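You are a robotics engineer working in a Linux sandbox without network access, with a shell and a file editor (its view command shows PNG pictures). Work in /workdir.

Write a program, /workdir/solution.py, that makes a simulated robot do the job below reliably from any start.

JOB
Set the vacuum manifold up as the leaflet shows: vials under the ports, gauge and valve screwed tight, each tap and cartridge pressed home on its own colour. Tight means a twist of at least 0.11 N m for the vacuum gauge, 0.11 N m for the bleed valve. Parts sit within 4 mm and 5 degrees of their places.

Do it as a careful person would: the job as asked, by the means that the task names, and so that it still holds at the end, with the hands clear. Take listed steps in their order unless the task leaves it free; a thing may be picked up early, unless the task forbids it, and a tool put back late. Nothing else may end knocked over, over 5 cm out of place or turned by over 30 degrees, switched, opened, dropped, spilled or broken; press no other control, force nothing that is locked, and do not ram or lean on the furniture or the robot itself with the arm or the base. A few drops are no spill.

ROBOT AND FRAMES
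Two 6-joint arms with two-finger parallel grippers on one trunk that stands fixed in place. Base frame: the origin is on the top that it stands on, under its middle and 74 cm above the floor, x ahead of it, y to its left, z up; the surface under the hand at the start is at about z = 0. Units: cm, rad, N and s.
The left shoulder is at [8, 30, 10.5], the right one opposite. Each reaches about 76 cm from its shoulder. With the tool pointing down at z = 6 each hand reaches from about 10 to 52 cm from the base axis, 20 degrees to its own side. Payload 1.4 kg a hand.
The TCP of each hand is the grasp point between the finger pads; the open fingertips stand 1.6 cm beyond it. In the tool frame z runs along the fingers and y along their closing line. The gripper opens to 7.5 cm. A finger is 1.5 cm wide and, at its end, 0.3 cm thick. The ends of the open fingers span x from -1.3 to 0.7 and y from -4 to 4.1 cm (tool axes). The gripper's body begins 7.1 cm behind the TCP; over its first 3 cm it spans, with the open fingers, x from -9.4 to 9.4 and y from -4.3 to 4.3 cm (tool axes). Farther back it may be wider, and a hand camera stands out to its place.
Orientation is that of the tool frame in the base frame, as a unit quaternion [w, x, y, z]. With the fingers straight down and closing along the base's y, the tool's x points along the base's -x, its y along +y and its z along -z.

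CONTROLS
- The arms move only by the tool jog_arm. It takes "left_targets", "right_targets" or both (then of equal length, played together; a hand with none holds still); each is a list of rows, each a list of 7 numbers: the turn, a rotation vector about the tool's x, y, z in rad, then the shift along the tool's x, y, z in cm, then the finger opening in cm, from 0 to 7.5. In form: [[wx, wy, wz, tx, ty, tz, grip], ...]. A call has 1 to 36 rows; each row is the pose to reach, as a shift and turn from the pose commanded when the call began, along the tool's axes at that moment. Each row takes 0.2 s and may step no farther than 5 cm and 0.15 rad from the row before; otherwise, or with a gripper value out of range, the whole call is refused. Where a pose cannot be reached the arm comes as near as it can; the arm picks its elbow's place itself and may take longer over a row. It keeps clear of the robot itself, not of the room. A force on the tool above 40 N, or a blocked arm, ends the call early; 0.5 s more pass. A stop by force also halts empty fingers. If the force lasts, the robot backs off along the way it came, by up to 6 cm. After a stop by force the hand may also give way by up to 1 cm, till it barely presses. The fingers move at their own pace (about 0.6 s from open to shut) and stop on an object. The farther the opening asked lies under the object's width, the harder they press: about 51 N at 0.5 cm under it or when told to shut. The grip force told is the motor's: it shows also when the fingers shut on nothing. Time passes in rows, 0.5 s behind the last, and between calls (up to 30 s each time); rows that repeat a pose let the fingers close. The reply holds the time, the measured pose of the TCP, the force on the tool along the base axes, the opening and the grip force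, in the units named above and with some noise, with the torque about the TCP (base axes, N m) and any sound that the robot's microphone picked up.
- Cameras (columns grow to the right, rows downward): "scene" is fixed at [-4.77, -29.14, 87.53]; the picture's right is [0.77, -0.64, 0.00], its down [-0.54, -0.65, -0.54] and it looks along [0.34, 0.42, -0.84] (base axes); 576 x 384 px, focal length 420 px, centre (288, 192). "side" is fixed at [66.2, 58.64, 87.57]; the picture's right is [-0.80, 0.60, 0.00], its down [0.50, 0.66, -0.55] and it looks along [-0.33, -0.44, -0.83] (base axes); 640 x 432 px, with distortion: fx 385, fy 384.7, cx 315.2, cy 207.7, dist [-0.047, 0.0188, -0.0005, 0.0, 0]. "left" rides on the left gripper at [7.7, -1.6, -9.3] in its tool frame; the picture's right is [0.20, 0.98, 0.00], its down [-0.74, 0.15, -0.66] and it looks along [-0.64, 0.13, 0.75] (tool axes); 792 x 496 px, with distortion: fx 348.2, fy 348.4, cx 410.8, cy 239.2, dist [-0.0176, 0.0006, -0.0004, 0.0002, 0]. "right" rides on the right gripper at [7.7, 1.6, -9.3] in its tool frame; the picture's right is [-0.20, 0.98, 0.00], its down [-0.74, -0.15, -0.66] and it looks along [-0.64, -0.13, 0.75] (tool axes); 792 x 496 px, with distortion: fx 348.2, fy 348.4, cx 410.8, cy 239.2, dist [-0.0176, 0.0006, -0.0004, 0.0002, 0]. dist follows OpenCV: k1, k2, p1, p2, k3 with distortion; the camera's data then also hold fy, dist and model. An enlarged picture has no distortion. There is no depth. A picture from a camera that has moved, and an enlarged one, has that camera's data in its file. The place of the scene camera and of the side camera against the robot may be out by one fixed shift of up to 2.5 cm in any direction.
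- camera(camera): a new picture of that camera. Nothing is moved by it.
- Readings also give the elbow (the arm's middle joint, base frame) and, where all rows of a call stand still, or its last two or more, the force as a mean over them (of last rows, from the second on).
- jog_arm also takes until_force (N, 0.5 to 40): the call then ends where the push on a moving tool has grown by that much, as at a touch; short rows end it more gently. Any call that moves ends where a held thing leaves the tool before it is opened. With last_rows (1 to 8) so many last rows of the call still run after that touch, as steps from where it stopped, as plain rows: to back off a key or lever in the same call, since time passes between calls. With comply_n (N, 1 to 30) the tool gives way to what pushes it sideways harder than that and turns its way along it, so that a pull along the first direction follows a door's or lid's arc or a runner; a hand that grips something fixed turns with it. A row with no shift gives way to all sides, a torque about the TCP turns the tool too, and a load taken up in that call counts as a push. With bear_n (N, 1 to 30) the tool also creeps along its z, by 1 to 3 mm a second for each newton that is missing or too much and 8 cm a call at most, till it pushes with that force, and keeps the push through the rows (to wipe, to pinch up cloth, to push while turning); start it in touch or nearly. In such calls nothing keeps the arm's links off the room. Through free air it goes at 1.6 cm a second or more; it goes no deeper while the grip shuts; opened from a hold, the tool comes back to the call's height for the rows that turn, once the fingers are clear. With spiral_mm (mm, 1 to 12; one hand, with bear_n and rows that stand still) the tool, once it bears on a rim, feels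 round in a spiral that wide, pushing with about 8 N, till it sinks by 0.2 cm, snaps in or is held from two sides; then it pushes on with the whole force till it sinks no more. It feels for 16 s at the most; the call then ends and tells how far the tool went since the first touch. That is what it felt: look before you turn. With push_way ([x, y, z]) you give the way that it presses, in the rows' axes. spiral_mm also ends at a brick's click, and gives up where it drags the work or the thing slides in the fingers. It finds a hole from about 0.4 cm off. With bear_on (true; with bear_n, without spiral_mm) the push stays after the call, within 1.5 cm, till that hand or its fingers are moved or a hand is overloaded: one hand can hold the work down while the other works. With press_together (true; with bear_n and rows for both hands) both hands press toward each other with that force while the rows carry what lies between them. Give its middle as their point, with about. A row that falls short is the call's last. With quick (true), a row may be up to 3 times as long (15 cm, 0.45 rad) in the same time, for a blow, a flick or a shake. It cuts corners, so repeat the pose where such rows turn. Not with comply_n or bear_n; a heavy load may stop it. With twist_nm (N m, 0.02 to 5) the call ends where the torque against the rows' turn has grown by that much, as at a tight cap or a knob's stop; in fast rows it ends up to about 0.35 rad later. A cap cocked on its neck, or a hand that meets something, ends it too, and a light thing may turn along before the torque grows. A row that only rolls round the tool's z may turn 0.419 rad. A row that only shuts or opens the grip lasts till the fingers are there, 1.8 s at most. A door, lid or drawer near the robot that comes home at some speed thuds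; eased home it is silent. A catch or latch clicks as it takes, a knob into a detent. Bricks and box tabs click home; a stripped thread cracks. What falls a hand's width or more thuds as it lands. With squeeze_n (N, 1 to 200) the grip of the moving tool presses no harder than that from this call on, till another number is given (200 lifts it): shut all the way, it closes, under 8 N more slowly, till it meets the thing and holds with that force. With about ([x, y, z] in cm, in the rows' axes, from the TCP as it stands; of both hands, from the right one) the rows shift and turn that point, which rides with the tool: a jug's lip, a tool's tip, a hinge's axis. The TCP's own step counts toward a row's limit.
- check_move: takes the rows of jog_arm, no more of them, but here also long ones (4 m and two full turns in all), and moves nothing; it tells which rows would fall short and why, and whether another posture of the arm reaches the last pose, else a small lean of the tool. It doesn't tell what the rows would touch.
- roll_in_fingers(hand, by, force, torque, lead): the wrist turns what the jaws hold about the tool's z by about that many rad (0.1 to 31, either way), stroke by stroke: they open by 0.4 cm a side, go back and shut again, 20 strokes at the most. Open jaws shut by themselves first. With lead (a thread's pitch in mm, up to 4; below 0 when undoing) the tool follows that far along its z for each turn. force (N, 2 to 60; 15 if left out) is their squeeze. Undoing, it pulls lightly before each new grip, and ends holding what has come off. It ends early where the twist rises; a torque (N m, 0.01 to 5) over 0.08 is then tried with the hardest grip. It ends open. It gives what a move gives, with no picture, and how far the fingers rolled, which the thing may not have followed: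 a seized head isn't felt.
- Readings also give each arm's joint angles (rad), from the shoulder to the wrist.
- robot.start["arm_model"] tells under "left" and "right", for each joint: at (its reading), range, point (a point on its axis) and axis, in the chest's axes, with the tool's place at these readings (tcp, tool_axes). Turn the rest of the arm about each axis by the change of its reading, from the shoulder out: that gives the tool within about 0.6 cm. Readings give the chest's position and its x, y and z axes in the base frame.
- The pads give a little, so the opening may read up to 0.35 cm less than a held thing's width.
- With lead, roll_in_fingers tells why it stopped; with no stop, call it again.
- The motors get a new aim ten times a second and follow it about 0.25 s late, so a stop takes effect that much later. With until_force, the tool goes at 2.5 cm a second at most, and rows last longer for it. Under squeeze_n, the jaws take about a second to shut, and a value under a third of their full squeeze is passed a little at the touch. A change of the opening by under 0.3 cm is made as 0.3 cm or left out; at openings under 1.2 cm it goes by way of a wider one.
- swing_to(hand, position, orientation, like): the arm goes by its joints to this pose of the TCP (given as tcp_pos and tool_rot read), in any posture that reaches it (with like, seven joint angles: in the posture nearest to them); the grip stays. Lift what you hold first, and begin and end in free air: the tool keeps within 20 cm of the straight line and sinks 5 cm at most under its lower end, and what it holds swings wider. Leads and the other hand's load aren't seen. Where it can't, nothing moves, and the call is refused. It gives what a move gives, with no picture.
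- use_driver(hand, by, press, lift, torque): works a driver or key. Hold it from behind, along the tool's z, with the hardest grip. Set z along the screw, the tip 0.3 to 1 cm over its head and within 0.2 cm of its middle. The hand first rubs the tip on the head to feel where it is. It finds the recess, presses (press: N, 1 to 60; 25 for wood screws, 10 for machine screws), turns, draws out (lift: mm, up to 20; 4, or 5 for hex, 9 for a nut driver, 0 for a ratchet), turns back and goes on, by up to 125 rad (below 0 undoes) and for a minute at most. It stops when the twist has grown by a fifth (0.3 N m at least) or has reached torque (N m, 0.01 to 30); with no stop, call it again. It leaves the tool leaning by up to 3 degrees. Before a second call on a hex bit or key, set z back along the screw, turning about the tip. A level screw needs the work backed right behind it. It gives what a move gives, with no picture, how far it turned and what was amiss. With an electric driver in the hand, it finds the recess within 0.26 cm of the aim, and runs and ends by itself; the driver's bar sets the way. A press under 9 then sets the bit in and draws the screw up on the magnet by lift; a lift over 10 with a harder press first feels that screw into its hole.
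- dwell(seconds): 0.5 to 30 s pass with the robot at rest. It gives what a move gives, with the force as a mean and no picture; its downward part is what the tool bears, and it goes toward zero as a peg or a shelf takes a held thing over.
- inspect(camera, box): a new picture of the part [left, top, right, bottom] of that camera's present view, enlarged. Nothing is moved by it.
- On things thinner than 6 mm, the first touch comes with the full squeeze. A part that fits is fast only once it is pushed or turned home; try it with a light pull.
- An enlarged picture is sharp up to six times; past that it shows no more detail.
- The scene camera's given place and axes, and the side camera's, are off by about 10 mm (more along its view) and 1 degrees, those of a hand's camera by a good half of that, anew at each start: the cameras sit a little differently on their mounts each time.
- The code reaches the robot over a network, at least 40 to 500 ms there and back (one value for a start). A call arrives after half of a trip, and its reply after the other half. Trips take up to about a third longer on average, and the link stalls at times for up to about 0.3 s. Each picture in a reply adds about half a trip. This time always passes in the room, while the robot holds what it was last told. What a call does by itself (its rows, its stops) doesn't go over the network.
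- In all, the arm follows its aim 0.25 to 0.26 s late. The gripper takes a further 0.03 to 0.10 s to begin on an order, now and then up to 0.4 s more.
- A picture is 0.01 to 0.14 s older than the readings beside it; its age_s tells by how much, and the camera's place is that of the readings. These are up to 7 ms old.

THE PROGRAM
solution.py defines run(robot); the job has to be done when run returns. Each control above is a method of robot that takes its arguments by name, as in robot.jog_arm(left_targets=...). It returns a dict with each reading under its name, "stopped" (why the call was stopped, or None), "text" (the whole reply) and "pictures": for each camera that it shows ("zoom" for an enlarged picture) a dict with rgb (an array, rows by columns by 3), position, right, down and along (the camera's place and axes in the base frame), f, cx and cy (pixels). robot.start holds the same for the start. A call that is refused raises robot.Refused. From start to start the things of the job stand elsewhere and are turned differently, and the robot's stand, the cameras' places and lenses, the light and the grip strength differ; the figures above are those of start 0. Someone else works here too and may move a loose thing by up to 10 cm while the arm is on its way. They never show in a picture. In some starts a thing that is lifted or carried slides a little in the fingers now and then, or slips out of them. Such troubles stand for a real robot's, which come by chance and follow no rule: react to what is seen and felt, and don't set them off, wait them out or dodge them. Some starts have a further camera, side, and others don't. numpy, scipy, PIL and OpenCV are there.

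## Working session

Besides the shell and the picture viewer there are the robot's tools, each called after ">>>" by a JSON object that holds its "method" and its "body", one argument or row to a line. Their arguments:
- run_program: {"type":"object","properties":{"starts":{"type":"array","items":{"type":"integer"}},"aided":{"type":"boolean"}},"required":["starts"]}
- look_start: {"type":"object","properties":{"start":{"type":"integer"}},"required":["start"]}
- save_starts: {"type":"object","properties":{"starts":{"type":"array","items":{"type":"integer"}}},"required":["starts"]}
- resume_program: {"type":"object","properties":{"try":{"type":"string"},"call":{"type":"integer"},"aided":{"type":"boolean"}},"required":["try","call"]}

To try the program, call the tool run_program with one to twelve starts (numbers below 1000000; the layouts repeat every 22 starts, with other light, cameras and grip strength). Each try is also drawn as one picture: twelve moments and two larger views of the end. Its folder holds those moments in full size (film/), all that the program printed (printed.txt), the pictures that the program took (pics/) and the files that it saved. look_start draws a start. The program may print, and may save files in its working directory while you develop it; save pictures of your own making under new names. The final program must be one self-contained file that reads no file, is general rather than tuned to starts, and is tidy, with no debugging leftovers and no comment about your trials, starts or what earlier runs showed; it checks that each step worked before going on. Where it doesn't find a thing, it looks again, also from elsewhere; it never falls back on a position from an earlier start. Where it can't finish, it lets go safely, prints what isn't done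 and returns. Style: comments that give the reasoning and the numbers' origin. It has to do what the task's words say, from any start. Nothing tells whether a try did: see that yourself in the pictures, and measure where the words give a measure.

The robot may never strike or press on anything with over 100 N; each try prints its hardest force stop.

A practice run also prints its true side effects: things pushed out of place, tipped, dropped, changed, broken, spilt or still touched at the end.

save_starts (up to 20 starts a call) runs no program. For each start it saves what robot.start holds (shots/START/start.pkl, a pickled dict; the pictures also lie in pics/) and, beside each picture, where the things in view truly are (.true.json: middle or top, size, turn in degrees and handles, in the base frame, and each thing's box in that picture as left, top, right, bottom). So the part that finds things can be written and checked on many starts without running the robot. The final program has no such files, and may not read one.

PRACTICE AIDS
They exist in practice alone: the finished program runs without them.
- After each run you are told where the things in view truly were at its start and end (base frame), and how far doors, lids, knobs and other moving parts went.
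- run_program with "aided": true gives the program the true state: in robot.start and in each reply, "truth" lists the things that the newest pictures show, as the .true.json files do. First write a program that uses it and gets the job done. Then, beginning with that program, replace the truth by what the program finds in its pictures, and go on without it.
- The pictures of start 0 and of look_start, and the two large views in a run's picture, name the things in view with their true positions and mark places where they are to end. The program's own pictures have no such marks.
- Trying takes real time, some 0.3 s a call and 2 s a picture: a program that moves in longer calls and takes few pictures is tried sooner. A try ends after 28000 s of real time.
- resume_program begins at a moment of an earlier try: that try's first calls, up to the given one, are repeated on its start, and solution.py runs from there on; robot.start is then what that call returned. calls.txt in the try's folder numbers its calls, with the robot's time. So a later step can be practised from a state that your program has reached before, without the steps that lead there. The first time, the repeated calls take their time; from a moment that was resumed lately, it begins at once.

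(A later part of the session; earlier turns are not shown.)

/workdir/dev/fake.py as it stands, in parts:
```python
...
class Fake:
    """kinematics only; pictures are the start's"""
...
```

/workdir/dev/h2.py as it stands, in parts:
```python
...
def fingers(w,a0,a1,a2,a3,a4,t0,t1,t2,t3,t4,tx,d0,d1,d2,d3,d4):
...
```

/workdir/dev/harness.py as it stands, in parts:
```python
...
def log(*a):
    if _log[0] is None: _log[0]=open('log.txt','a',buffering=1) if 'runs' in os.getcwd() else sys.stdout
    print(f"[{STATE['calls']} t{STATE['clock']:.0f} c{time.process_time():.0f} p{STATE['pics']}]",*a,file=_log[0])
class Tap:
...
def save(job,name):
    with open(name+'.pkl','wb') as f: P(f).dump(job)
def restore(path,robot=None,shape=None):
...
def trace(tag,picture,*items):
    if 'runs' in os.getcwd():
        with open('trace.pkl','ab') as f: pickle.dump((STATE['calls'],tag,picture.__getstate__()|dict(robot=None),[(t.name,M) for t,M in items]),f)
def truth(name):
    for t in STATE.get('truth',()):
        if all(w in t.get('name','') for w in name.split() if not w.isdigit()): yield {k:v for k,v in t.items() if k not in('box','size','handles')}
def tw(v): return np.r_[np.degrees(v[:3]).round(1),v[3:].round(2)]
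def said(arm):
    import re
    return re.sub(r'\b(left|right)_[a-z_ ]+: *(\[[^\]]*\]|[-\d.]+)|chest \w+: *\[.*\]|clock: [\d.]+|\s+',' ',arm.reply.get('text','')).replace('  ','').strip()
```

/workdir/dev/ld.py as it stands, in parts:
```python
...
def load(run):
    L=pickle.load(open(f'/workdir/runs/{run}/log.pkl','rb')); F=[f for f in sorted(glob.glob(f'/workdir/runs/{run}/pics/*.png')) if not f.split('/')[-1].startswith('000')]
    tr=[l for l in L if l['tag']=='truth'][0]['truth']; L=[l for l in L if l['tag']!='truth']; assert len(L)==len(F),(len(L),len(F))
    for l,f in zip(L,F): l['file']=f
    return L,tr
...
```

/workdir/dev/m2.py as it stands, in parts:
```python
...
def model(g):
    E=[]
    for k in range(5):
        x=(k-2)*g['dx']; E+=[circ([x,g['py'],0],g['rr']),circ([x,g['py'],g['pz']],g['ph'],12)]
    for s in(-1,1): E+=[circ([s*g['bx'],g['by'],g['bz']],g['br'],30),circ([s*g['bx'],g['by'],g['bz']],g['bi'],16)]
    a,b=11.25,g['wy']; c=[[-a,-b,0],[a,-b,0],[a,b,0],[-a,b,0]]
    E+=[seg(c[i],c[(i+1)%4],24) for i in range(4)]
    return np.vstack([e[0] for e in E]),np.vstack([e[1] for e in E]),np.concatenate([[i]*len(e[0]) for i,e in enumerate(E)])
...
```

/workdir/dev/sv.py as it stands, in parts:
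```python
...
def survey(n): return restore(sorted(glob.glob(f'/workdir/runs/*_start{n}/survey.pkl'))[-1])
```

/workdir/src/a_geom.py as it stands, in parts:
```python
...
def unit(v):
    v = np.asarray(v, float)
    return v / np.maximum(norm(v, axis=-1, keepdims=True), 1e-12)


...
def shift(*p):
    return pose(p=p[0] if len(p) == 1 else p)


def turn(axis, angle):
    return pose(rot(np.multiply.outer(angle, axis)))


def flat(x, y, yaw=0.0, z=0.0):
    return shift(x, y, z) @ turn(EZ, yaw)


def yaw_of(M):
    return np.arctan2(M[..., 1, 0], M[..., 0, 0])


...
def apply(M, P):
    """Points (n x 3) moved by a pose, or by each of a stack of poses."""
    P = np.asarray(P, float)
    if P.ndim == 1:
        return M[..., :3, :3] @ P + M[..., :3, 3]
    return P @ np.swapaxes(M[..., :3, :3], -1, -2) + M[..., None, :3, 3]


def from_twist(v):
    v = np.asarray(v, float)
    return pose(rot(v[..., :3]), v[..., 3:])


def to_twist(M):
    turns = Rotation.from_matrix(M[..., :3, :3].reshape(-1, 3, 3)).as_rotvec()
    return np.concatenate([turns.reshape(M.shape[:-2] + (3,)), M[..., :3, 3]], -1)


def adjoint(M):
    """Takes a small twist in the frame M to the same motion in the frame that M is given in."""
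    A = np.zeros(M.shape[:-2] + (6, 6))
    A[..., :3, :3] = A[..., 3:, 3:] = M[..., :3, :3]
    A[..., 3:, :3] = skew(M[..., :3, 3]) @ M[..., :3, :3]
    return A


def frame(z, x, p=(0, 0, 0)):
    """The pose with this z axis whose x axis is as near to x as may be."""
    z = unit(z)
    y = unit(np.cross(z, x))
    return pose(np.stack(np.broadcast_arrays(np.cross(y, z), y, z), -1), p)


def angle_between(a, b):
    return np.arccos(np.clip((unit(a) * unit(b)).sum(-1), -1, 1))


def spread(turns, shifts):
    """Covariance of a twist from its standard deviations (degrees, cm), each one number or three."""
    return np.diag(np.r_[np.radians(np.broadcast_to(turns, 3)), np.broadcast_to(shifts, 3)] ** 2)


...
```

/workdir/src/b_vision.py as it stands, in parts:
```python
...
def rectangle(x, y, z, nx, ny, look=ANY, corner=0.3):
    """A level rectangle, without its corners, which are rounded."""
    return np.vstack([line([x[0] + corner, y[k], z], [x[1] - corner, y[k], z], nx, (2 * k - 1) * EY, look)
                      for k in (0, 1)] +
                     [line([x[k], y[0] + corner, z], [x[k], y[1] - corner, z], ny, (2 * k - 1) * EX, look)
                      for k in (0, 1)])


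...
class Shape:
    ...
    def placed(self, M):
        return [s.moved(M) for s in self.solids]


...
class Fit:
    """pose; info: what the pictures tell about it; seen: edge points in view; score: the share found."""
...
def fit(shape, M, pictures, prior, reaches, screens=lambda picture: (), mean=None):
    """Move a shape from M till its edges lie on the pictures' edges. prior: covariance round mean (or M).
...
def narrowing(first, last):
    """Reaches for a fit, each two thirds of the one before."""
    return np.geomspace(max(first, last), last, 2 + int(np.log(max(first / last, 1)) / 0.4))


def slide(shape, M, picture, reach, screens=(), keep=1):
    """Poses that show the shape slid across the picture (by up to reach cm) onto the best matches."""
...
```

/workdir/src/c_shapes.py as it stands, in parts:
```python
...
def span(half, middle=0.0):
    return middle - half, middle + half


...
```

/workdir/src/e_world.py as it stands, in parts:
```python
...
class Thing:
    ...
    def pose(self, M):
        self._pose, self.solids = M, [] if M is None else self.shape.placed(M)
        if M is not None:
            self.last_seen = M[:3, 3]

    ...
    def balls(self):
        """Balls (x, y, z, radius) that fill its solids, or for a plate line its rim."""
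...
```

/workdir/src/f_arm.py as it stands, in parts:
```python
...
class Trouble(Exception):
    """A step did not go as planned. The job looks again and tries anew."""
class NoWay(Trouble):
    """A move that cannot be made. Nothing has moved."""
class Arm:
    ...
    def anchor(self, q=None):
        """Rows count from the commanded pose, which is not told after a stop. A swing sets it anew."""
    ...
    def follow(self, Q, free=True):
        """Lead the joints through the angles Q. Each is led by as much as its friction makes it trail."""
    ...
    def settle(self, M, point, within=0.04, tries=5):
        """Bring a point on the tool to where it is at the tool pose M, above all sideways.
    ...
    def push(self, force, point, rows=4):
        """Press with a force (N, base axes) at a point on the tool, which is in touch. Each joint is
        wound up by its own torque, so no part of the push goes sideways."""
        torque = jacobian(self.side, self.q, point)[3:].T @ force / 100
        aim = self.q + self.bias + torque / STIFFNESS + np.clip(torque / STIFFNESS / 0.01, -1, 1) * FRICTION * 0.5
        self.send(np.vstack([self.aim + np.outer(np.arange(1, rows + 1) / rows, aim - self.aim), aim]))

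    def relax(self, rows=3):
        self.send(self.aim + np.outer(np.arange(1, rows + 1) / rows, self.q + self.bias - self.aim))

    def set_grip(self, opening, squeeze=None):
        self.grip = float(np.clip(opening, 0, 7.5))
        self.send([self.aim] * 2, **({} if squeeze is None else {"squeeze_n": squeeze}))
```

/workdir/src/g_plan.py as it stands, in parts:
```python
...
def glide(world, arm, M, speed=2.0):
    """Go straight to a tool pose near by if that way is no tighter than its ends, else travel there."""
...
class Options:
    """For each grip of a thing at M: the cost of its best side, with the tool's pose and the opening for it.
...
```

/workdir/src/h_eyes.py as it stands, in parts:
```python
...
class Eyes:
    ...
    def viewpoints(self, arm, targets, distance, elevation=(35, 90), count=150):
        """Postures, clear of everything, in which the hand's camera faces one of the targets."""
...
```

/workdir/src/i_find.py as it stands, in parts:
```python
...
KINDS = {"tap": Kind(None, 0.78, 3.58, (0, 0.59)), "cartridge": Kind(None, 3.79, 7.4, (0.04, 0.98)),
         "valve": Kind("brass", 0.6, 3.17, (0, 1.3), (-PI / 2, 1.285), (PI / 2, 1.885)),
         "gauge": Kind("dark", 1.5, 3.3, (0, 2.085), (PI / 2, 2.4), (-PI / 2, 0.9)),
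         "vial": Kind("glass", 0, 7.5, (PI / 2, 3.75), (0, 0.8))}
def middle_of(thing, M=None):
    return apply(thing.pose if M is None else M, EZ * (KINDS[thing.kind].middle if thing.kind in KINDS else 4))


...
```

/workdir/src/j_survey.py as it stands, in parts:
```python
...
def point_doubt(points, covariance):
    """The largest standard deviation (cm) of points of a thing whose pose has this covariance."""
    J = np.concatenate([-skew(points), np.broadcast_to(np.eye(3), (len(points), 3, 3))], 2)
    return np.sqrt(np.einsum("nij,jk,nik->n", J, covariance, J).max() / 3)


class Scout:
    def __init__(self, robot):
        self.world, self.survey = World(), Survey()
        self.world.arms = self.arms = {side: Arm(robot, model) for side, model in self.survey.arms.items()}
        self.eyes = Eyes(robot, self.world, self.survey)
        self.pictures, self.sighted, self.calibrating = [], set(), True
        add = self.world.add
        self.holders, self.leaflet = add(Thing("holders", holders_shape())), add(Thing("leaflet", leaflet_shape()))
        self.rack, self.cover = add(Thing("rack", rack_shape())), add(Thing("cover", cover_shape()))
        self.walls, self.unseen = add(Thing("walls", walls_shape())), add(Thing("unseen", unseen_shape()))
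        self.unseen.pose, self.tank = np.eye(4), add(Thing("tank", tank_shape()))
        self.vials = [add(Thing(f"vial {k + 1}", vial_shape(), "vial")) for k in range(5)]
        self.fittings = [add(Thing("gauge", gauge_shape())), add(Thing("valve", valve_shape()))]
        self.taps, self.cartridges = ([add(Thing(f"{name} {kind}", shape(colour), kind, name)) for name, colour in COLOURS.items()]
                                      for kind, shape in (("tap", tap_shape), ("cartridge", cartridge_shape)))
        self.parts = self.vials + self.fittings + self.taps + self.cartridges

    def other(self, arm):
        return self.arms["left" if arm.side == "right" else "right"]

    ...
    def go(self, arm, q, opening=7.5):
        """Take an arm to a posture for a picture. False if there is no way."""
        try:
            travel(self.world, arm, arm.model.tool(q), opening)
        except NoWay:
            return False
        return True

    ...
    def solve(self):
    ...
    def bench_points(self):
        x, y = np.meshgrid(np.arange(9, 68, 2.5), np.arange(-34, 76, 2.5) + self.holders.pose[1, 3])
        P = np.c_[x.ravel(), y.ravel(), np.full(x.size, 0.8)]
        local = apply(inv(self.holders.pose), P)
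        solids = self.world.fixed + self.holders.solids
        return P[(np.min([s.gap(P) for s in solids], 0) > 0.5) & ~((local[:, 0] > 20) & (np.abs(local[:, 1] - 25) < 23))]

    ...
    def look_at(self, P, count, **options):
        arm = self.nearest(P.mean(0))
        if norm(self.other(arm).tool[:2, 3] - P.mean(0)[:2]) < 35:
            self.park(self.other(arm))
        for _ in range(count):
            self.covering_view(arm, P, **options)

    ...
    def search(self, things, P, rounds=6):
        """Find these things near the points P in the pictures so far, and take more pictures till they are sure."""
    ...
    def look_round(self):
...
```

```bash
cd /workdir; cat > src/k_hands.py <<'E'
from j_survey import *  #dev
from harness import trace, tw, said, truth  #dev


# ======================================================================================
# Taking things up and putting them down
# ======================================================================================

def covariance_in(M, about, covariance):
    """A covariance of twists in the frame about, as one of twists in the frame M."""
    A = adjoint(inv(M) @ about)
    return A @ covariance @ A.T


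def outer_points(thing, M):
    return apply(M, thing.balls[::len(thing.balls) // 30 + 1, :3])


# How far a thing may sit in the jaws from where it was meant to (tool axes): the pads hold it best across.
IN_JAWS = spread([1.5, 4, 1.5], [0.2, 0.06, 0.2])


class Hands(Scout):
    def close_up(self, arm, P, margin):
        middle = (P.min(0) + P.max(0)) / 2
        radius = norm(P - middle, axis=1).max() + margin
        return self.eyes.take(arm, middle, radius) if radius < 9 else self.eyes.take(arm)

    def sought(self, thing, M, picture, prior, far=0.0):
        """Fit a thing to one picture. If it is not where it is expected, try up to far cm round there."""
        screens = self.world.screens(picture, [thing])
        reach = min(0.1 + 2.5 * point_doubt(thing.balls[:, :3], prior), 1)
        best = fit(thing.shape, M, [picture], prior, narrowing(reach, 0.1), lambda p: screens)
        if best.score < 0.5 and far:
            for guess in slide(thing.shape, M, picture, far, screens, 2):
                # The slide is across the picture; the prior tells how much of it is depth.
                ray = apply(inv(M), middle_of(thing, guess)) - apply(inv(M), picture.pose[:3, 3])
                move, stiff = (inv(M) @ guess)[:3, 3], np.linalg.inv(covariance_in(shift(middle_of(thing, M)) @ pose(M[:3, :3]), M, prior)[3:, 3:])
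                guess = M @ shift(move - ray * (ray @ stiff @ move) / (ray @ stiff @ ray))
                result = fit(thing.shape, guess, [picture], prior, narrowing(reach, 0.1), lambda p: screens)
                best = result if result.score > best.score + 0.1 else best
        trace(f"{thing.name} {best.score:.2f} {best.seen}", picture, (thing, best.pose))  #dev
        return best

    def hover_for(self, arm, thing, tool, opening):
        """A tool pose short of the grip from which the hand's camera shows the thing."""
        backs = np.array([d * unit(EZ - share * tool[:3, 2]) for d in (9, 6.5, 4) for share in (0, 0.6, 2, 20)])
        Q, reach = arm.model.solve(shift(backs) @ tool)
        gap, low = self.world.room(arm, Q, opening, 1, self.world.arms.values())
        screens = [s for t in self.world.things.values() if t is not thing and t.kind not in ("tank", "vial") for s in t.solids]
        shown = self.eyes.shown(arm.side, arm.model.camera(Q), outer_points(thing, thing.pose), opening, screens).mean(1)
        worth = shown + 0.04 * backs[:, 2] + 0.5 * gap - 9 * (reach < 0.03) - 9 * (gap < 0.05)
        return shift(backs[worth.argmax()]) @ tool

    def take(self, arm, thing, costs):
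        """Take a thing up. costs: what each of its grips will cost later on."""
        def best_grip(extra=None):
            options = Options(self.world, arm, thing, thing.pose, True, 4, np.isfinite(costs), extra=extra)
            k = (options.cost + costs).argmin()
            if not np.isfinite(options.cost[k] + costs[k]):
                raise NoWay(f"no grip on the {thing.name}")
            return k, options.tool[k], options.opening[k]

        style, tool, opening = best_grip()
        thing.failed.append((arm.side, tool))
        self.reach(arm, self.hover_for(arm, thing, tool, opening), opening)
        picture = self.close_up(arm, outer_points(thing, thing.pose), 2)
        prior = spread([3, 3, 8], [0.25, 0.25, 0.08]) if thing.kind in KINDS else spread([0.3, 0.3, 2], [0.3, 0.3, 0.08])
        result = self.sought(thing, thing.pose, picture, covariance_in(thing.pose, shift(middle_of(thing)), prior), 2)
        log("take", thing.name, arm.side, "slant", round(np.degrees(GRIPS[thing.kind].slants[style])), "open", round(opening, 1), "score", round(result.score, 2), result.seen, "moved", middle_of(thing, result.pose) - middle_of(thing), "at", middle_of(thing))  #dev
        thing.failed.pop()
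        if result.score < 0.38 or result.seen < 15:
            thing.pose = None
            raise Trouble(f"the {thing.name} is not where it was seen")
        thing.pose = result.pose
        style, tool, opening = best_grip(lambda tools, Q: 1.5 * np.abs(Q - arm.q).max(1))
        thing.failed.append((arm.side, tool))
        thing.width, arm.grip = GRIPS[thing.kind].widths[style], opening
        # From above the thing, so that the jaws pass it on both sides.
        top = max(s.centre[2] + s.extent[2] for s in thing.solids) - tool[2, 3] + TIP + 0.5
        above = shift(0, 0, np.clip(top, 1.5, 4)) @ tool
        glide(self.world, arm, above)
        arm.settle(above, [0, 0, 0.7], 0.08, 2)
        arm.move(tool, 0.45, False)
        off = arm.settle(tool, [0, 0, 0.7], 0.1, 2)
        arm.set_grip(0, HOLDS[thing.kind][3])
        log("   off", off, "opening", arm.opening, "want", thing.width)  #dev
        thing.holder, thing.grip, arm.load = arm, inv(thing.pose) @ tool, thing
        self.check_load(arm)
        arm.move(shift(0, 0, 3.5) @ tool, 0.7, False)
        self.look_at_load(arm)
        thing.failed.pop()

    def check_load(self, arm):
        if not -0.5 < arm.opening - arm.load.width < 0.3:
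            raise Trouble(f"the {arm.load.name} is not in the jaws as it should be")

    def look_at_load(self, arm):
        """See how the thing sits in the jaws."""
        thing = arm.load
        self.check_load(arm)
        M = arm.tool @ inv(thing.grip)
        picture = self.close_up(arm, outer_points(thing, M), 1.2)
        tool = arm.model.tool(picture.q)
        result = self.sought(thing, tool @ inv(thing.grip), picture, covariance_in(np.eye(4), thing.grip, IN_JAWS), 1.5)
        log("   in hand", round(result.score, 2), result.seen, tw(to_twist(inv(tool) @ result.pose @ thing.grip)), "opening", arm.opening)  #dev
        if result.score > 0.35:
            thing.grip = inv(result.pose) @ tool

    def let_go(self, arm, M=None, spare=0.45):
        """Open the jaws and draw them up off the thing, which stays at M."""
        thing = arm.load
        thing.pose = arm.tool @ inv(thing.grip) if M is None else M
        arm.set_grip(thing.width + 2 * spare)
        thing.holder = arm.load = None
        top = max(s.centre[2] + s.extent[2] for s in thing.solids) - arm.tool[2, 3] + TIP + 0.6
        # Straight up may be out of reach or blocked: then back along the fingers.
        best = []
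        for share in (0, 0.7, 20):
            Q, reach = arm.model.solve(shift(np.outer(np.linspace(0.4, np.clip(top, 2, 5), 8), unit(EZ - share * arm.tool[:3, 2]))) @ arm.tool)
            gap = self.world.room(arm, Q, arm.grip, 0.5)[0]
            Q = Q[:np.argmax(np.r_[(reach < 0.01) | (gap < min(gap[0], 0.2) - 0.15), True])]
            best = Q if len(Q) > len(best) else best
        if len(best):
            arm.follow(best, False)

    def put_down(self, arm, tool, M):
        """Lay or stand the load on the bench, at M."""
        thing = arm.load
        thing.failed.append((arm.side, tool))
        self.reach(arm, shift(0, 0, 2.5) @ tool)
        self.look_at_load(arm)
        # What has slid in the jaws is to touch the bench all the same.
        held = tool @ inv(thing.grip)
        lowest = min((apply(held, thing.balls[:, :3])[:, 2] - thing.balls[:, 3]).min(), 9) if False else foot_height(thing, held)
        arm.move(shift(0, 0, -lowest - 0.1) @ tool, 0.35, False)
        self.check_load(arm)
        self.let_go(arm, M)
        thing.failed.pop()


def foot_height(thing, M):
    """The height of the lowest point of a thing at M."""
    heights = []
    for s in thing.shape.placed(M):
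        up = np.abs(s.M[2, :3])
        heights.append(s.centre[2] - (s.half[0] * norm(up[:2]) + s.half[2] * up[2] if s.is_round else up @ s.half))
    return min(heights)
E
cat > src/l_fit.py <<'E'
from k_hands import *  #dev


# ======================================================================================
# Setting a part into its place, watched by both hands' cameras
# ======================================================================================

class Place:
    """Where a part belongs: on base, at seat in that thing's frame. Its foot meets the mouth depth cm above
    the seat. lift: how far above the seat it is clear of all. marks: the things that show where the seat is."""

    def __init__(self, base, seat, depth, lift, marks):
        self.base, self.seat, self.depth, self.lift, self.marks = base, seat, depth, lift, marks

    @property
    def pose(self):
        return self.base.pose @ self.seat


class Fitter(Hands):
    def __init__(self, robot):
        super().__init__(robot)
        tank, rack, cover = self.tank, self.rack, self.cover
        self.places = {rack: Place(tank, shift(0, 0, TANK_FLOOR), TANK_TOP - TANK_FLOOR, 10.3, [tank]),
                       cover: Place(tank, shift(0, 0, TANK_TOP - COVER_UNDER), COVER_UNDER, 3.5, [tank, rack])}
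        for vial, tap, cartridge, port in zip(self.vials, self.taps, self.cartridges, PORTS):
            self.places[vial] = Place(rack, shift(*port, RACK_FLOOR), RACK_TOP - RACK_FLOOR, 9.6, [rack])
            self.places[tap] = Place(cover, flat(*port, -PI / 2, PORT_TOP - 0.78), 0.78, 2.2, [cover])
            self.places[cartridge] = Place(tap, shift(0, 0, 3.58 - 0.75), 0.75, 2.2, [cover, tap])
        for fitting in self.fittings:
            self.places[fitting] = Place(cover, shift(*BOSSES[fitting.kind], BOSS_TOP - 0.6), 0.6, 2.2, [cover])
        self.built = [tank]

    def move_manifold(self, move):
        for thing in self.built:
            thing.pose = move @ thing.pose

    def post_watcher(self, arm, P, tools):
        """Bring the other hand to where its camera shows the points P from the side, across this hand's view."""
        watcher, middle = self.other(arm), P.mean(0)
        if watcher.adrift:
            watcher.anchor()
        arm.planned = list(arm.model.solve(np.array(tools))[0])
        solids = arm.solids(q=arm.planned[0]) + self.world.fixed + [
            s for t in self.world.things.values() if t.holder is None and t.kind not in ("tank", "vial") for s in t.solids]
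        solids = [s for s in solids if s.gap(middle) < 40]
        Q = np.vstack([watcher.q, *(self.eyes.viewpoints(watcher, middle, far, (12, 55), 60) for far in ((18, 35), (35, 65)))])
        cameras = watcher.model.camera(Q)
        rays, own = cameras[:, :3, 3] - middle, unit(arm.model.camera(arm.planned[0])[:3, 3] - middle)
        # This hand's camera cannot tell how far along its view a thing lies; the watcher has to.
        across = np.abs(np.cross(unit(rays), own * [1, 1, 0])[:, 2]) / max(norm(own[:2]), 0.3)
        worth = (self.eyes.shown(watcher.side, cameras, P, watcher.grip, solids).mean(1) * (0.35 + across)
                 * np.minimum(30 / norm(rays, axis=1), 1) ** 0.7 * (1 - 0.5 * unit(rays)[:, 2] ** 2))
        worth[0] = 1.5 * worth[0] * (self.world.room(watcher, Q[:1], watcher.grip, 2)[0][0] > 1.4)
        try:
            for k in np.argsort(0.04 * np.abs(Q - watcher.q).max(1) - worth)[:5]:
                if k == 0 or self.go(watcher, Q[k], watcher.grip):
                    log("   watcher", watcher.side, "stays" * (k == 0), "worth", round(worth[k], 2), "far", round(norm(rays[k])), "across", round(across[k], 2), "up", round(unit(rays[k])[2], 2))  #dev
                    return
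        finally:
            arm.planned = []

    def measure(self, arm, part, loose=1.0):
        """Picture the part and its place from both hands. Returns the part's pose in the frame of its seat.

        Three twists are unknown: of the part in the jaws, of the manifold, and of the watcher's camera against this
        hand's. Each fit of one thing to one picture narrows them down, as in a Kalman filter."""
        place, held = self.places[part], part.holder is arm
        seat = place.pose
        M = arm.tool @ inv(part.grip) if held else part.pose
        x, P = np.zeros(18), np.zeros((18, 18))
        P[:6, :6] = covariance_in(np.eye(4), part.grip, IN_JAWS * loose) if held else spread(3, [0.1, 0.1, 0.3])
        P[6:12, 6:12], P[12:, 12:] = spread([0.4, 0.4, 1], [0.25, 0.25, 0.15]) * loose, spread(0.4, 0.25)
        mouth = apply(seat, EZ * place.depth)
        scores = []
        for camera in (arm, self.other(arm)):
            if part.kind in KINDS:
                view = np.array([mouth, middle_of(part, M), apply(M, EZ * 0)])
                picture = self.close_up(camera, view, 2.5 if camera is arm else 3.5)
            else:
                picture = self.eyes.take(camera, mouth, 13) if camera is not arm else self.eyes.take(arm)
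            if held and camera is arm:
                M = arm.model.tool(picture.q) @ inv(part.grip)
            picture.robot = picture.robot
            for thing in [part, *place.marks] if camera is arm else [*place.marks, part]:
                start = M if thing is part else thing.pose
                J, to_thing = np.zeros((6, 18)), adjoint(inv(start) @ seat)
                J[:, :6] = np.eye(6) * (thing is part)
                J[:, 6:12], J[:, 12:] = to_thing * (thing is not part), to_thing * (camera is not arm)
                expected = start @ from_twist(J @ x)
                # One picture is not to be believed beyond the shapes' own errors: 1 % in depth, 0.015 cm across.
                aim = middle_of(part, M) if thing is part else mouth
                ray = aim - picture.pose[:3, 3]
                noise = spread(0.7 if thing.kind in KINDS else 0.15, [0.015, 0.015, 0.008 * norm(ray)])
                S = J @ P @ J.T + covariance_in(start, frame(ray, [0.3, 0.5, 0.1], aim), noise)
                in_front = part.shape.placed(M @ from_twist(x[:6])) if held and thing is not part and part.kind != "vial" else []
                before, picture.robot = picture.robot, picture.robot + in_front
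                result = self.sought(thing, expected, picture, S, 1.5 * (thing is place.marks[0]))
                picture.robot = before
                scores.append((round(float(result.score), 2), int(result.seen)))
                if result.score > 0.3 and result.seen > 12:
                    gain = P @ J.T @ np.linalg.inv(S)
                    x = x + gain @ to_twist(inv(expected) @ result.pose)
                    P = P - gain @ (S - np.linalg.inv(np.linalg.inv(S) + result.info)) @ gain.T
        self.move_manifold(seat @ from_twist(x[6:12]) @ inv(seat))
        if held:
            part.grip = inv(from_twist(x[:6])) @ part.grip
        offset = inv(place.pose) @ M @ from_twist(x[:6])
        J = np.c_[adjoint(inv(seat) @ M), -np.eye(6), np.zeros((6, 6))]
        J = (adjoint(inv(shift(offset[:3, 3]))) @ J)[3:]
        doubt = np.sqrt(np.diag(J @ P @ J.T))
        log("   measure", scores, "grip", tw(x[:6]), "base", tw(x[6:12]), "cam", tw(x[12:]), "\n        offset", offset[:3, 3], "tilt", np.degrees(offset[:2, 2]).round(1), "yaw", round(np.degrees(yaw_of(offset)), 1), "doubt", doubt)  #dev
        return offset, doubt

    def aim_for(self, arm, tool):
        """The tool pose that puts the load on its seat. A round part keeps the turn that it has at the pose tool."""
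        part = arm.load
        seat = self.places[part].pose
        if part.kind in KINDS:
            seat = seat @ turn(EZ, yaw_of(inv(seat) @ tool @ inv(part.grip)))
        return seat @ part.grip

    def line_up(self, arm, tool, height):
        """Bring the load over its seat, at this height above it. Returns the tool's pose at the seat."""
        part = arm.load
        for k in range(4):
            tool = self.aim_for(arm, tool)
            above, foot = shift(0, 0, height) @ tool, inv(part.grip)[:3, 3]
            if norm(above[:3, 3] - arm.tool[:3, 3]) > 0.35:
                arm.move(above, 0.6)
            arm.settle(above, foot, 0.04, 4)
            offset, doubt = self.measure(arm, part, 1 if k == 0 else 0.5)
            self.check_load(arm)
            if norm(offset[:2, 3]) < 0.15 and angle_between(offset[:3, 2], EZ) < 0.04:
                break
        tool = self.aim_for(arm, tool)
        off = arm.settle(shift(0, 0, height) @ tool, inv(part.grip)[:3, 3], 0.035, 4)
        log("   lined up", off)  #dev
        return tool

    def height_left(self, arm):
        """How far the load is above its seat, by the joints' readings."""
        return (inv(self.places[arm.load].pose) @ arm.tool @ inv(arm.load.grip))[:3, 3]

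    def set_in(self, arm, tool):
        """Carry the load to its place and lower it in."""
        part, place = arm.load, self.places[arm.load]
        part.failed.append((arm.side, tool))
        self.reach(arm, shift(0, 0, place.lift) @ tool)
        self.check_load(arm)
        height = place.depth + 0.5 if part.kind != "vial" else place.depth + 0.9
        mouth = apply(place.pose, EZ * place.depth)
        if part.kind in KINDS:
            P = mouth + [[0, 0, 0.25], [0, 0, 0.8], [0, 0, 1.5], [0, 0, 2.2], [1.2, 0, 0.1], [-1.2, 0, 0.1], [0, 1.2, 0.1], [0, -1.2, 0.1]]
        else:
            P = apply(self.tank.pose, rectangle(span(11.5), span(6), TANK_TOP + 0.3, 4, 2)[:, :3])
        self.post_watcher(arm, P, [shift(0, 0, height) @ tool, tool])
        if part.kind == "vial":     # it has to be right before it sinks under the tank's rim
            self.look_at_load(arm)
        for attempt in range(3):
            tool = self.line_up(arm, tool, height)
            inside = max(place.depth - 1.5, -0.15)
            arm.move(shift(0, 0, inside) @ tool, 0.2, False)
            left = self.height_left(arm)
            log("   entered", left, "aim", round(inside, 2), "force", arm.force)  #dev
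            if left[2] < place.depth - 0.45 * min(place.depth, 1.5) or part.kind not in ("rack", "vial", "cover"):
                break
            arm.relax()
            arm.move(shift(0, 0, height) @ tool, 0.4, False)
        else:
            raise Trouble(f"the {part.name} does not go in")
        if inside > 0:
            arm.move(shift(0, 0, -0.15) @ tool, 0.5, False)
            log("   down", self.height_left(arm), "force", arm.force)  #dev
        part.failed.pop()
        return tool
E
cat > src/m_job.py <<'E'
from l_fit import *  #dev
from harness import save, STATE  #dev
import traceback  #dev


# ======================================================================================
# The job
# ======================================================================================

class Job(Fitter):
    def putting(self, arm, part):
        place = self.places[part]
        return Options(self.world, arm, part, place.pose, False, place.lift)

    def direct(self, part, M, puts):
        """The cost of the best way to take the part at M straight to its place, and the arm for it."""
        best = np.inf, None
        for arm in self.arms.values():
            if np.isfinite(puts[arm]).any():
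                cost = (Options(self.world, arm, part, M, True, 4, np.isfinite(puts[arm])).cost + puts[arm]).min()
                best = (cost, arm) if cost < best[0] else best
        return best

    def put_costs(self, part):
        holder, part.holder = part.holder, None
        costs = {arm: self.putting(arm, part).cost + GRIPS[part.kind].costs for arm in self.arms.values()}
        part.holder = holder
        return costs

    def plan(self, part):
        """The cost, the arm to take the part with, and what each grip will cost later on."""
        puts, plans = self.put_costs(part), []
        for arm in self.arms.values():
            later = np.minimum(puts[arm], 7 + GRIPS[part.kind].costs + np.isinf(puts[arm]).all())
            plans.append(((Options(self.world, arm, part, part.pose, True, 4).cost + later).min(), arm, later))
        return min(plans, key=lambda plan: plan[0])

    def rests_on_bench(self, arm, part, count):
        """Poses in which the part could rest on a free spot of the bench, the roomiest spots more often."""
        P = self.bench_points()
        solids = self.world.fixed + self.world.solids([part])
        room = np.min([s.gap(P) - 3 * (s.centre[2] + s.extent[2] > 5) for s in solids], 0)
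        far = norm(P[:, :2] - [8, 30 * SIDES[arm.side]], axis=1)
        size = 12.5 if part.kind not in KINDS else 5.5 if part.kind in ("cartridge", "vial") else 3.5
        weight = (np.clip(room - size + 1, 0, 5) + 1e-6) * (far > 14) * (far < 55)
        P = RANDOM.choice(P, count, p=weight / weight.sum())
        M = shift(P * [1, 1, 0]) @ turn(EZ, RANDOM.uniform(-PI, PI, count))
        if part.kind not in KINDS:
            return M
        kind = KINDS[part.kind]
        slope, height = kind.rests[0]
        return M @ shift(0, 0, height) @ turn(EY, PI / 2 - slope) @ shift(0, 0, -kind.middle)

    def stage(self, arm):
        """Put the load down where one of the hands can take it in a better grip."""
        part, found = arm.load, []
        puts = self.put_costs(part)
        for M in self.rests_on_bench(arm, part, 400):
            down = Options(self.world, arm, part, M, False, 3)
            if np.isfinite(down.cost[0]):
                again = min(self.direct(part, M, puts)[0], 30)
                found.append((down.cost[0] + again + 0.02 * norm(M[:3, 3] - arm.tool[:3, 3]), down.tool[0], M))
                if sum(f[0] < 30 for f in found) >= 5 or len(found) > 60:
                    break
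        if not found:
            raise NoWay(f"no spot to put the {part.name} down")
        cost, tool, M = min(found, key=lambda f: f[0])
        log("stage", part.name, len(found), "cost", round(cost, 1), middle_of(part, M))  #dev
        self.put_down(arm, tool, M)

    def fit_in(self, arm, tool):
        part, place = arm.load, self.places[arm.load]
        tool = self.set_in(arm, tool)
        foot = inv(part.grip)[:3, 3]
        if part.kind in ("tap", "cartridge"):
            self.measure(arm, part)
            for force in (10, 20, 30):
                arm.push([0, 0, -force], foot)
                log("   push", force, self.height_left(arm), arm.force, said(arm))  #dev
            arm.relax()
        elif part.kind in BOSSES:
            arm.push([0, 0, -6], foot)
            log("   push", self.height_left(arm), arm.force, said(arm))  #dev
            self.measure(arm, part)
            here = arm.tool @ inv(part.grip)
            Q, reach = arm.model.solve(here @ turn(EZ, -np.arange(1, 25) * 0.05) @ shift(0, 0, -0.5) @ part.grip)
            Q = Q[:np.argmax(np.r_[(reach < 0.03) | (self.world.room(arm, Q, arm.opening, 0.5)[0] < 0.2), True])]
            if len(Q):
                arm.follow(Q, False)
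            log("   turned", len(Q) * 0.05, self.height_left(arm), arm.force, said(arm))  #dev
            arm.relax()
        offset, _ = self.measure(arm, part)
        self.let_go(arm, place.pose @ turn(EZ, yaw_of(offset)))
        self.built.append(part)
        offset, _ = self.measure(arm, part)
        log("SET", part.name, list(truth(part.name)))  #dev
        if part.kind in BOSSES:
            self.screw(part, offset)
        if part.kind == "tap":
            self.turn_tap(part, offset)

    def regrip(self, part, slant):
        """Take a part that stands in its place from the top."""
        grips = GRIPS[part.kind]
        options = {arm: Options(self.world, arm, part, part.pose, True, 2, grips.slants <= slant,
                                extra=lambda tools, Q: np.abs(Q[:, 5])) for arm in self.arms.values()}
        arm = min(options, key=lambda arm: (options[arm].cost + grips.costs + 9 * grips.slants).min())
        k = (options[arm].cost + grips.costs + 9 * grips.slants).argmin()
        if np.isinf(options[arm].cost[k]):
            raise NoWay(f"the {part.name} cannot be reached from the top")
        tool = options[arm].tool[k]
        log("   regrip", arm.side, np.degrees(grips.slants[k]), options[arm].cost[k])  #dev
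        self.reach(arm, shift(0, 0, 2) @ tool, options[arm].opening[k])
        mouth = middle_of(part)
        self.post_watcher(arm, mouth + [[0, 0, -1.3], [1.7, 0, -1.5], [-1.7, 0, -1.5], [0, 1.7, -1.5], [0, -1.7, -1.5]], [tool])
        grip = inv(part.pose) @ tool
        offset, _ = self.measure(arm, part)
        part.pose = self.places[part].pose @ offset
        tool = part.pose @ grip
        arm.settle(shift(0, 0, 2) @ tool, [0, 0, 0], 0.06, 2)
        arm.move(tool, 0.4, False)
        arm.settle(tool, [0, 0, 0], 0.05, 3)
        part.width, part.grip = grips.widths[k], grip
        return arm

    def screw(self, part, offset):
        part.pose = self.places[part].pose @ offset
        arm = self.regrip(part, 0.01)
        for k in range(4):
            reply = arm.robot.roll_in_fingers(hand=arm.side, by=8, force=20, torque=0.2, lead=1.0)
            arm.take(reply)
            log("   rolled", said(arm), reply[arm.side + "_torque"])  #dev
            offset, _ = self.measure(arm, part)
            part.pose = self.places[part].pose @ offset
            if offset[2, 3] < 0.1 and k:
                break
        arm.grip, arm.adrift = arm.opening, True
        arm.anchor()
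        arm.move(shift(0, 0, 2) @ arm.tool, 0.5, False)

    def turn_tap(self, part, offset):
        pass

    def lose(self, arm):
        part = arm.load
        if part is not None and not -0.5 < arm.opening - part.width < 0.3:
            part.pose = arm.tool @ inv(part.grip)
            part.holder = arm.load = part.pose = None
            arm.set_grip(min(part.width + 1.5, 7.5))

    def seek(self, part):
        P = self.bench_points()
        P = P[norm(P[:, :2] - part.last_seen[:2], axis=1) < 14] if hasattr(part, "last_seen") else P
        self.pictures = []
        self.look_at(P, 3)
        self.search([part], P, 3)
        if part.pose is None:
            raise Trouble(f"the {part.name} was not found")

    def advance(self, parts):
        for arm in self.arms.values():
            if arm.load is not None:
                options = self.putting(arm, arm.load)
                return self.fit_in(arm, options.tool[0]) if np.isfinite(options.cost[0]) else self.stage(arm)
        plans = []
        for part in parts:
            if part.pose is None:
                self.seek(part)
            plans.append((*self.plan(part), part))
            if plans[-1][0] < 5:
                break
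        cost, arm, later, part = min(plans, key=lambda plan: plan[0])
        log("PLAN", part.name, round(cost, 1))  #dev
        if np.isinf(cost):
            raise NoWay(f"no grip on the {part.name}")
        self.take(arm, part, later)

    def build(self):
        for step in ([self.rack], self.vials, [self.cover], self.fittings, self.taps, self.cartridges):
            troubles = 0
            while troubles < 3 and (parts := [p for p in step if p not in self.built and self.places[p].base in self.built]):
                try:
                    save(self, f"s{STATE['calls']}")  #dev
                    self.advance(parts)
                except Trouble as trouble:
                    log("TROUBLE", trouble)  #dev
                    troubles += 1
                    for arm in self.arms.values():
                        if arm.adrift:
                            arm.anchor()
                        self.lose(arm)
E
cat > solution.py <<'E'
import sys; sys.path[:0]=['/workdir/dev']
from harness import *
from m_job import *
def run(robot):
    S=Job(Tap(robot))
    try:
        S.look_round()
        log('missing',[t.name for t in S.world.things.values() if t.pose is None])
        save(S,'survey')
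        S.build()
    except Exception: log(traceback.format_exc())
E
cat > dev/r2.py <<'E'
# offline smoke test of the job: stored survey + a fake robot; pictures tell nothing
from fake import *
from sv import *
from m_job import *
import m_job
m_job.save=lambda *a:0
class F2(Fake):
    def inspect(s,camera,box):
        r=s.camera(camera); return dict(pictures=dict(zoom=r['pictures'][camera]))
    def jog_arm(s,**k):
        r=Fake.jog_arm(s,**k); side='left' if 'left_targets' in k else 'right'
        if r[side+'_opening']==0: r[side+'_opening']=s.now[side+'_opening']=s.job.now.width
        return r
    def roll_in_fingers(s,**k): return dict(s.now)
def make(n,old=None):
    old=old or restore(f'/tmp/found{n}.pkl'); F=F2(n); S=Job(Tap(F)); F.job=S; S.survey=S.eyes.survey=old.survey; S.calibrating=False
    for s,a in S.arms.items(): a.model=old.survey.arms[s]; a.anchor(old.arms[s].q)
    for k,t in old.world.things.items(): S.world.things[k].pose=t.pose
    S.unseen.pose=None; S.walls.pose=S.holders.pose
    S.sought=lambda thing,M,*a:Fit(M,np.eye(6)*1e4,100,.9)
    take=S.take
    def t2(arm,thing,c): S.now=thing; take(arm,thing,c)
    S.take=t2
    def seek(p): raise Trouble('not found')
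    S.seek=seek
    return S
if __name__=='__main__':
    for n in map(int,sys.argv[1:]): make(n).build()
E
cd dev; time python r2.py 8 2>&1 | grep -v "measure\|offset\|in hand\|  off\|lined" | cut -c1-170 | head -120
```

```text
[2 t0 c1 p0] PLAN rack 3.5
[4 t4 c1 p1] take rack left slant 20 open 5.8 score 0.9 100 moved [0. 0. 0.] at [43.3  45.2   4.01]
Traceback (most recent call last):
  File "/workdir/dev/r2.py", line 28, in <module>
    for n in map(int,sys.argv[1:]): make(n).build()
                                    ~~~~~~~~~~~~~^^
  File "/workdir/src/m_job.py", line 184, in build
    self.advance(parts)
    ~~~~~~~~~~~~^^^^^^^
  File "/workdir/src/m_job.py", line 164, in advance
    return self.fit_in(arm, options.tool[0]) if np.isfinite(options.cost[0]) else self.stage(arm)
           ~~~~~~~~~~~^^^^^^^^^^^^^^^^^^^^^^
  File "/workdir/src/m_job.py", line 73, in fit_in
    tool = self.set_in(arm, tool)
  File "/workdir/src/l_fit.py", line 157, in set_in
    self.post_watcher(arm, P, [shift(0, 0, height) @ tool, tool])
    ~~~~~~~~~~~~~~~~~^^^^^^^^^^^^^^^^^^^^^^^^^^^^^^^^^^^^^^^^^^^^
  File "/workdir/src/l_fit.py", line 58, in post_watcher
    log("   watcher", watcher.side, "stays" * (k == 0), "worth", round(worth[k], 2), "far", round(norm(rays[k])), "across", round(across[k], 2), "up", round(unit(rays[k])
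                                    ~~~~~~~~^~~~~~~~~~
TypeError: can't multiply sequence by non-int of type 'numpy.bool'
real	0m1.103s
user	0m0.973s
sys	0m0.109s
```

```bash
cd /workdir; sed -i 's/"stays" \* (k == 0)/"stays" * int(k == 0)/' src/l_fit.py; sed -i 's/        lowest = min((apply(held.*if False else foot_height(thing, held)/        lowest = foot_height(thing, held)/' src/k_hands.py; sed -i '/picture.robot = picture.robot$/d' src/l_fit.py; cd dev; time python r2.py 8 2>&1 | grep -v "measure\|offset\|in hand\|  off\|lined\|entered\|push\| down\|rolled" | cut -c1-150 | head -120
```

```text
[2 t0 c1 p0] PLAN rack 3.5
[4 t4 c1 p1] take rack left slant 20 open 5.8 score 0.9 100 moved [0. 0. 0.] at [43.3  45.2   4.01]
[15 t24 c1 p2]    watcher right  worth 1.29 far 29 across 0.97 up 0.22
[55 t55 c1 p14] SET rack []
[55 t55 c1 p14] PLAN vial 1 2.6
[58 t65 c1 p15] take vial 1 right slant 30 open 3.4 score 0.9 100 moved [0. 0. 0.] at [ 56.73 -23.25   3.86]
[69 t87 c3 p16]    watcher left  worth 0.99 far 30 across 0.82 up 0.56
[172 t166 c3 p41] TROUBLE the vial 1 does not go in
[175 t180 c4 p41]    watcher left  worth 1.12 far 34 across 0.9 up 0.24
[216 t212 c4 p54] SET vial 1 []
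[216 t212 c5 p54] PLAN vial 2 1.5
[219 t222 c5 p55] take vial 2 left slant 30 open 3.4 score 0.9 100 moved [0. 0. 0.] at [ 19.29 -18.03   3.68]
[230 t240 c5 p56]    watcher right  worth 1.18 far 30 across 0.91 up 0.34
[250 t257 c5 p63] SET vial 2 []
[250 t257 c6 p63] PLAN vial 3 1.8
[253 t261 c6 p64] take vial 3 left slant 20 open 3.4 score 0.9 100 moved [0. 0. 0.] at [40.49 26.78  3.82]
[263 t272 c6 p65]    watcher right stays worth 1.77 far 32 across 0.95 up 0.3
[320 t315 c6 p80] TROUBLE the left arm cannot reach there
[320 t315 c6 p80] stage vial 3 61 cost 31.0 [31.5  15.39  3.75]
[326 t327 c7 p81] PLAN vial 3 8.7
[329 t329 c7 p82] take vial 3 left slant 20 open 3.4 score 0.9 100 moved [0. 0. 0.] at [31.5  15.39  3.75]
[338 t338 c8 p83] stage vial 3 61 cost 31.0 [29.   15.39  3.75]
[343 t347 c8 p84] PLAN vial 3 8.7
[346 t353 c8 p85] take vial 3 left slant 30 open 3.4 score 0.9 100 moved [0. 0. 0.] at [29.   15.39  3.75]
[346 t353 c9 p85] TROUBLE no free way for the left arm
[346 t353 c9 p85] PLAN cover 9.4
[348 t359 c10 p86] take cover left slant 0 open 2.1 score 0.9 100 moved [0. 0. 0.] at [23.49 49.44  3.99]
[357 t369 c10 p87] stage cover 61 cost 30.9 [21.5  47.89  4.  ]
[362 t378 c10 p88] PLAN cover 9.4
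[364 t380 c10 p89] take cover left slant 0 open 2.1 score 0.9 100 moved [0. 0. 0.] at [21.5  47.89  4.  ]
[373 t389 c10 p90] stage cover 61 cost 30.9 [21.5  50.39  4.  ]
[378 t397 c10 p91] PLAN cover 9.4
[381 t406 c10 p92] take cover left slant 0 open 2.1 score 0.9 100 moved [0. 0. 0.] at [21.5  50.39  4.  ]
[390 t416 c10 p93] stage cover 61 cost 30.9 [26.5  50.39  4.  ]
[396 t432 c11 p94] PLAN cover 9.4
[398 t433 c11 p95] take cover left slant 0 open 2.1 score 0.9 100 moved [0. 0. 0.] at [26.5  50.39  4.  ]
[407 t443 c11 p96] stage cover 61 cost 30.9 [26.5  47.89  4.  ]
[412 t452 c11 p97] PLAN cover 9.4
[414 t453 c11 p98] take cover left slant 0 open 2.1 score 0.9 100 moved [0. 0. 0.] at [26.5  47.89  4.  ]
[423 t463 c11 p99] stage cover 61 cost 31.0 [26.5  47.89  4.  ]
[428 t475 c11 p100] PLAN cover 9.5
[430 t477 c11 p101] take cover left slant 0 open 2.1 score 0.9 100 moved [0. 0. 0.] at [26.5  47.89  4.  ]
[439 t487 c11 p102] stage cover 61 cost 31.0 [26.5  47.89  4.  ]
[444 t496 c11 p103] PLAN cover 9.5
[446 t497 c11 p104] take cover left slant 0 open 2.1 score 0.9 100 moved [0. 0. 0.] at [26.5  47.89  4.  ]
[453 t505 c11 p105] stage cover 61 cost 30.9 [26.5  45.39  4.  ]
[458 t516 c12 p106] PLAN cover 9.4
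[461 t525 c12 p107] take cover left slant 0 open 2.1 score 0.9 100 moved [0. 0. 0.] at [26.5  45.39  4.  ]
[470 t534 c12 p108] stage cover 61 cost 30.9 [26.5  45.39  4.  ]
[475 t548 c12 p109] PLAN cover 9.5
[477 t549 c12 p110] take cover left slant 0 open 2.1 score 0.9 100 moved [0. 0. 0.] at [26.5  45.39  4.  ]
[486 t559 c12 p111] stage cover 61 cost 30.9 [24.   45.39  4.  ]
[491 t571 c12 p112] PLAN cover 9.4
[493 t573 c12 p113] take cover left slant 0 open 2.1 score 0.9 100 moved [0. 0. 0.] at [24.   45.39  4.  ]
[502 t583 c12 p114] stage cover 61 cost 30.9 [26.5  47.89  4.  ]
[507 t596 c12 p115] PLAN cover 9.5
[509 t597 c12 p116] take cover left slant 0 open 2.1 score 0.9 100 moved [0. 0. 0.] at [26.5  47.89  4.  ]
[518 t607 c12 p117] stage cover 61 cost 30.9 [26.5  47.89  4.  ]
[523 t615 c13 p118] PLAN cover 9.5
[525 t617 c13 p119] take cover left slant 0 open 2.1 score 0.9 100 moved [0. 0. 0.] at [26.5  47.89  4.  ]
[534 t627 c13 p120] stage cover 61 cost 30.9 [24.   47.89  4.  ]
[539 t635 c13 p121] PLAN cover 9.4
[541 t636 c13 p122] take cover left slant 0 open 2.1 score 0.9 100 moved [0. 0. 0.] at [24.   47.89  4.  ]
[550 t646 c13 p123] stage cover 61 cost 30.9 [24.   47.89  4.  ]
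[555 t660 c13 p124] PLAN cover 9.4
[557 t662 c13 p125] take cover left slant 0 open 2.1 score 0.9 100 moved [0. 0. 0.] at [24.   47.89  4.  ]
[564 t670 c13 p126] stage cover 61 cost 31.0 [24.   50.39  4.  ]
[569 t681 c13 p127] PLAN cover 9.5
[571 t682 c13 p128] take cover left slant 0 open 2.1 score 0.9 100 moved [0. 0. 0.] at [24.   50.39  4.  ]
[580 t692 c13 p129] stage cover 61 cost 30.9 [24.   52.89  4.  ]
[585 t704 c14 p130] PLAN cover 9.4
[588 t713 c14 p131] take cover left slant 0 open 2.1 score 0.9 100 moved [0. 0. 0.] at [24.   52.89  4.  ]
[597 t722 c14 p132] stage cover 61 cost 30.9 [21.5  50.39  4.  ]
[603 t739 c14 p133] PLAN cover 9.4
[605 t740 c14 p134] take cover left slant 0 open 2.1 score 0.9 100 moved [0. 0. 0.] at [21.5  50.39  4.  ]
[614 t750 c14 p135] stage cover 61 cost 30.9 [21.5  52.89  4.  ]
[620 t765 c14 p136] PLAN cover 9.4
[622 t767 c14 p137] take cover left slant 0 open 2.1 score 0.9 100 moved [0. 0. 0.] at [21.5  52.89  4.  ]
[631 t776 c14 p138] stage cover 61 cost 30.9 [21.5  52.89  4.  ]
[636 t786 c14 p139] PLAN cover 9.5
[638 t787 c14 p140] take cover left slant 0 open 2.1 score 0.9 100 moved [0. 0. 0.] at [21.5  52.89  4.  ]
[647 t797 c15 p141] stage cover 61 cost 30.9 [21.5  50.39  4.  ]
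[652 t805 c15 p142] PLAN cover 9.5
[654 t807 c15 p143] take cover left slant 0 open 2.1 score 0.9 100 moved [0. 0. 0.] at [21.5  50.39  4.  ]
[663 t817 c15 p144] stage cover 61 cost 31.0 [24.   50.39  4.  ]
[668 t826 c15 p145] PLAN cover 9.5
[670 t828 c15 p146] take cover left slant 0 open 2.1 score 0.9 100 moved [0. 0. 0.] at [24.   50.39  4.  ]
[679 t838 c15 p147] stage cover 61 cost 30.9 [24.   50.39  4.  ]
[684 t850 c15 p148] PLAN cover 9.4
[687 t859 c15 p149] take cover left slant 0 open 2.1 score 0.9 100 moved [0. 0. 0.] at [24.   50.39  4.  ]
[696 t869 c15 p150] stage cover 61 cost 30.9 [21.5  50.39  4.  ]
[701 t877 c15 p151] PLAN cover 9.4
[703 t878 c15 p152] take cover left slant 0 open 2.1 score 0.9 100 moved [0. 0. 0.] at [21.5  50.39  4.  ]
[712 t888 c16 p153] stage cover 61 cost 30.9 [19.   52.89  4.  ]
[718 t903 c16 p154] PLAN cover 9.5
[720 t904 c16 p155] take cover left slant 0 open 2.1 score 0.9 100 moved [0. 0. 0.] at [19.   52.89  4.  ]
[729 t914 c16 p156] stage cover 61 cost 31.0 [21.5  50.39  4.  ]
[734 t927 c16 p157] PLAN cover 9.4
[736 t929 c16 p158] take cover left slant 0 open 2.1 score 0.9 100 moved [0. 0. 0.] at [21.5  50.39  4.  ]
[745 t939 c16 p159] stage cover 61 cost 30.9 [21.5  47.89  4.  ]
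[750 t948 c16 p160] PLAN cover 9.5
[752 t949 c16 p161] take cover left slant 0 open 2.1 score 0.9 100 moved [0. 0. 0.] at [21.5  47.89  4.  ]
[761 t959 c16 p162] stage cover 61 cost 30.9 [21.5  45.39  4.  ]
[766 t971 c16 p163] PLAN cover 9.4
[768 t973 c16 p164] take cover left slant 0 open 2.1 score 0.9 100 moved [0. 0. 0.] at [21.5  45.39  4.  ]
[777 t982 c17 p165] stage cover 61 cost 30.9 [21.5  50.39  4.  ]
[782 t995 c17 p166] PLAN cover 9.5
[784 t996 c17 p167] take cover left slant 0 open 2.1 score 0.9 100 moved [0. 0. 0.] at [21.5  50.39  4.  ]
[793 t1006 c17 p168] stage cover 61 cost 30.9 [21.5  50.39  4.  ]
[798 t1018 c17 p169] PLAN cover 9.5
[800 t1020 c17 p170] take cover left slant 0 open 2.1 score 0.9 100 moved [0. 0. 0.] at [21.5  50.39  4.  ]
[809 t1030 c17 p171] stage cover 61 cost 30.9 [21.5  50.39  4.  ]
[814 t1040 c17 p172] PLAN cover 9.4
[816 t1041 c17 p173] take cover left slant 0 open 2.1 score 0.9 100 moved [0. 0. 0.] at [21.5  50.39  4.  ]
[825 t1051 c17 p174] stage cover 61 cost 30.9 [21.5  50.39  4.  ]
[830 t1063 c17 p175] PLAN cover 9.5
[832 t1065 c17 p176] take cover left slant 0 open 2.1 score 0.9 100 moved [0. 0. 0.] at [21.5  50.39  4.  ]
[841 t1075 c18 p177] stage cover 61 cost 30.9 [19.   52.89  4.  ]
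[846 t1083 c18 p178] PLAN cover 9.5
[848 t1084 c18 p179] take cover left slant 0 open 2.1 score 0.9 100 moved [0. 0. 0.] at [19.   52.89  4.  ]
real	0m41.074s
user	0m40.727s
sys	0m0.424s
```

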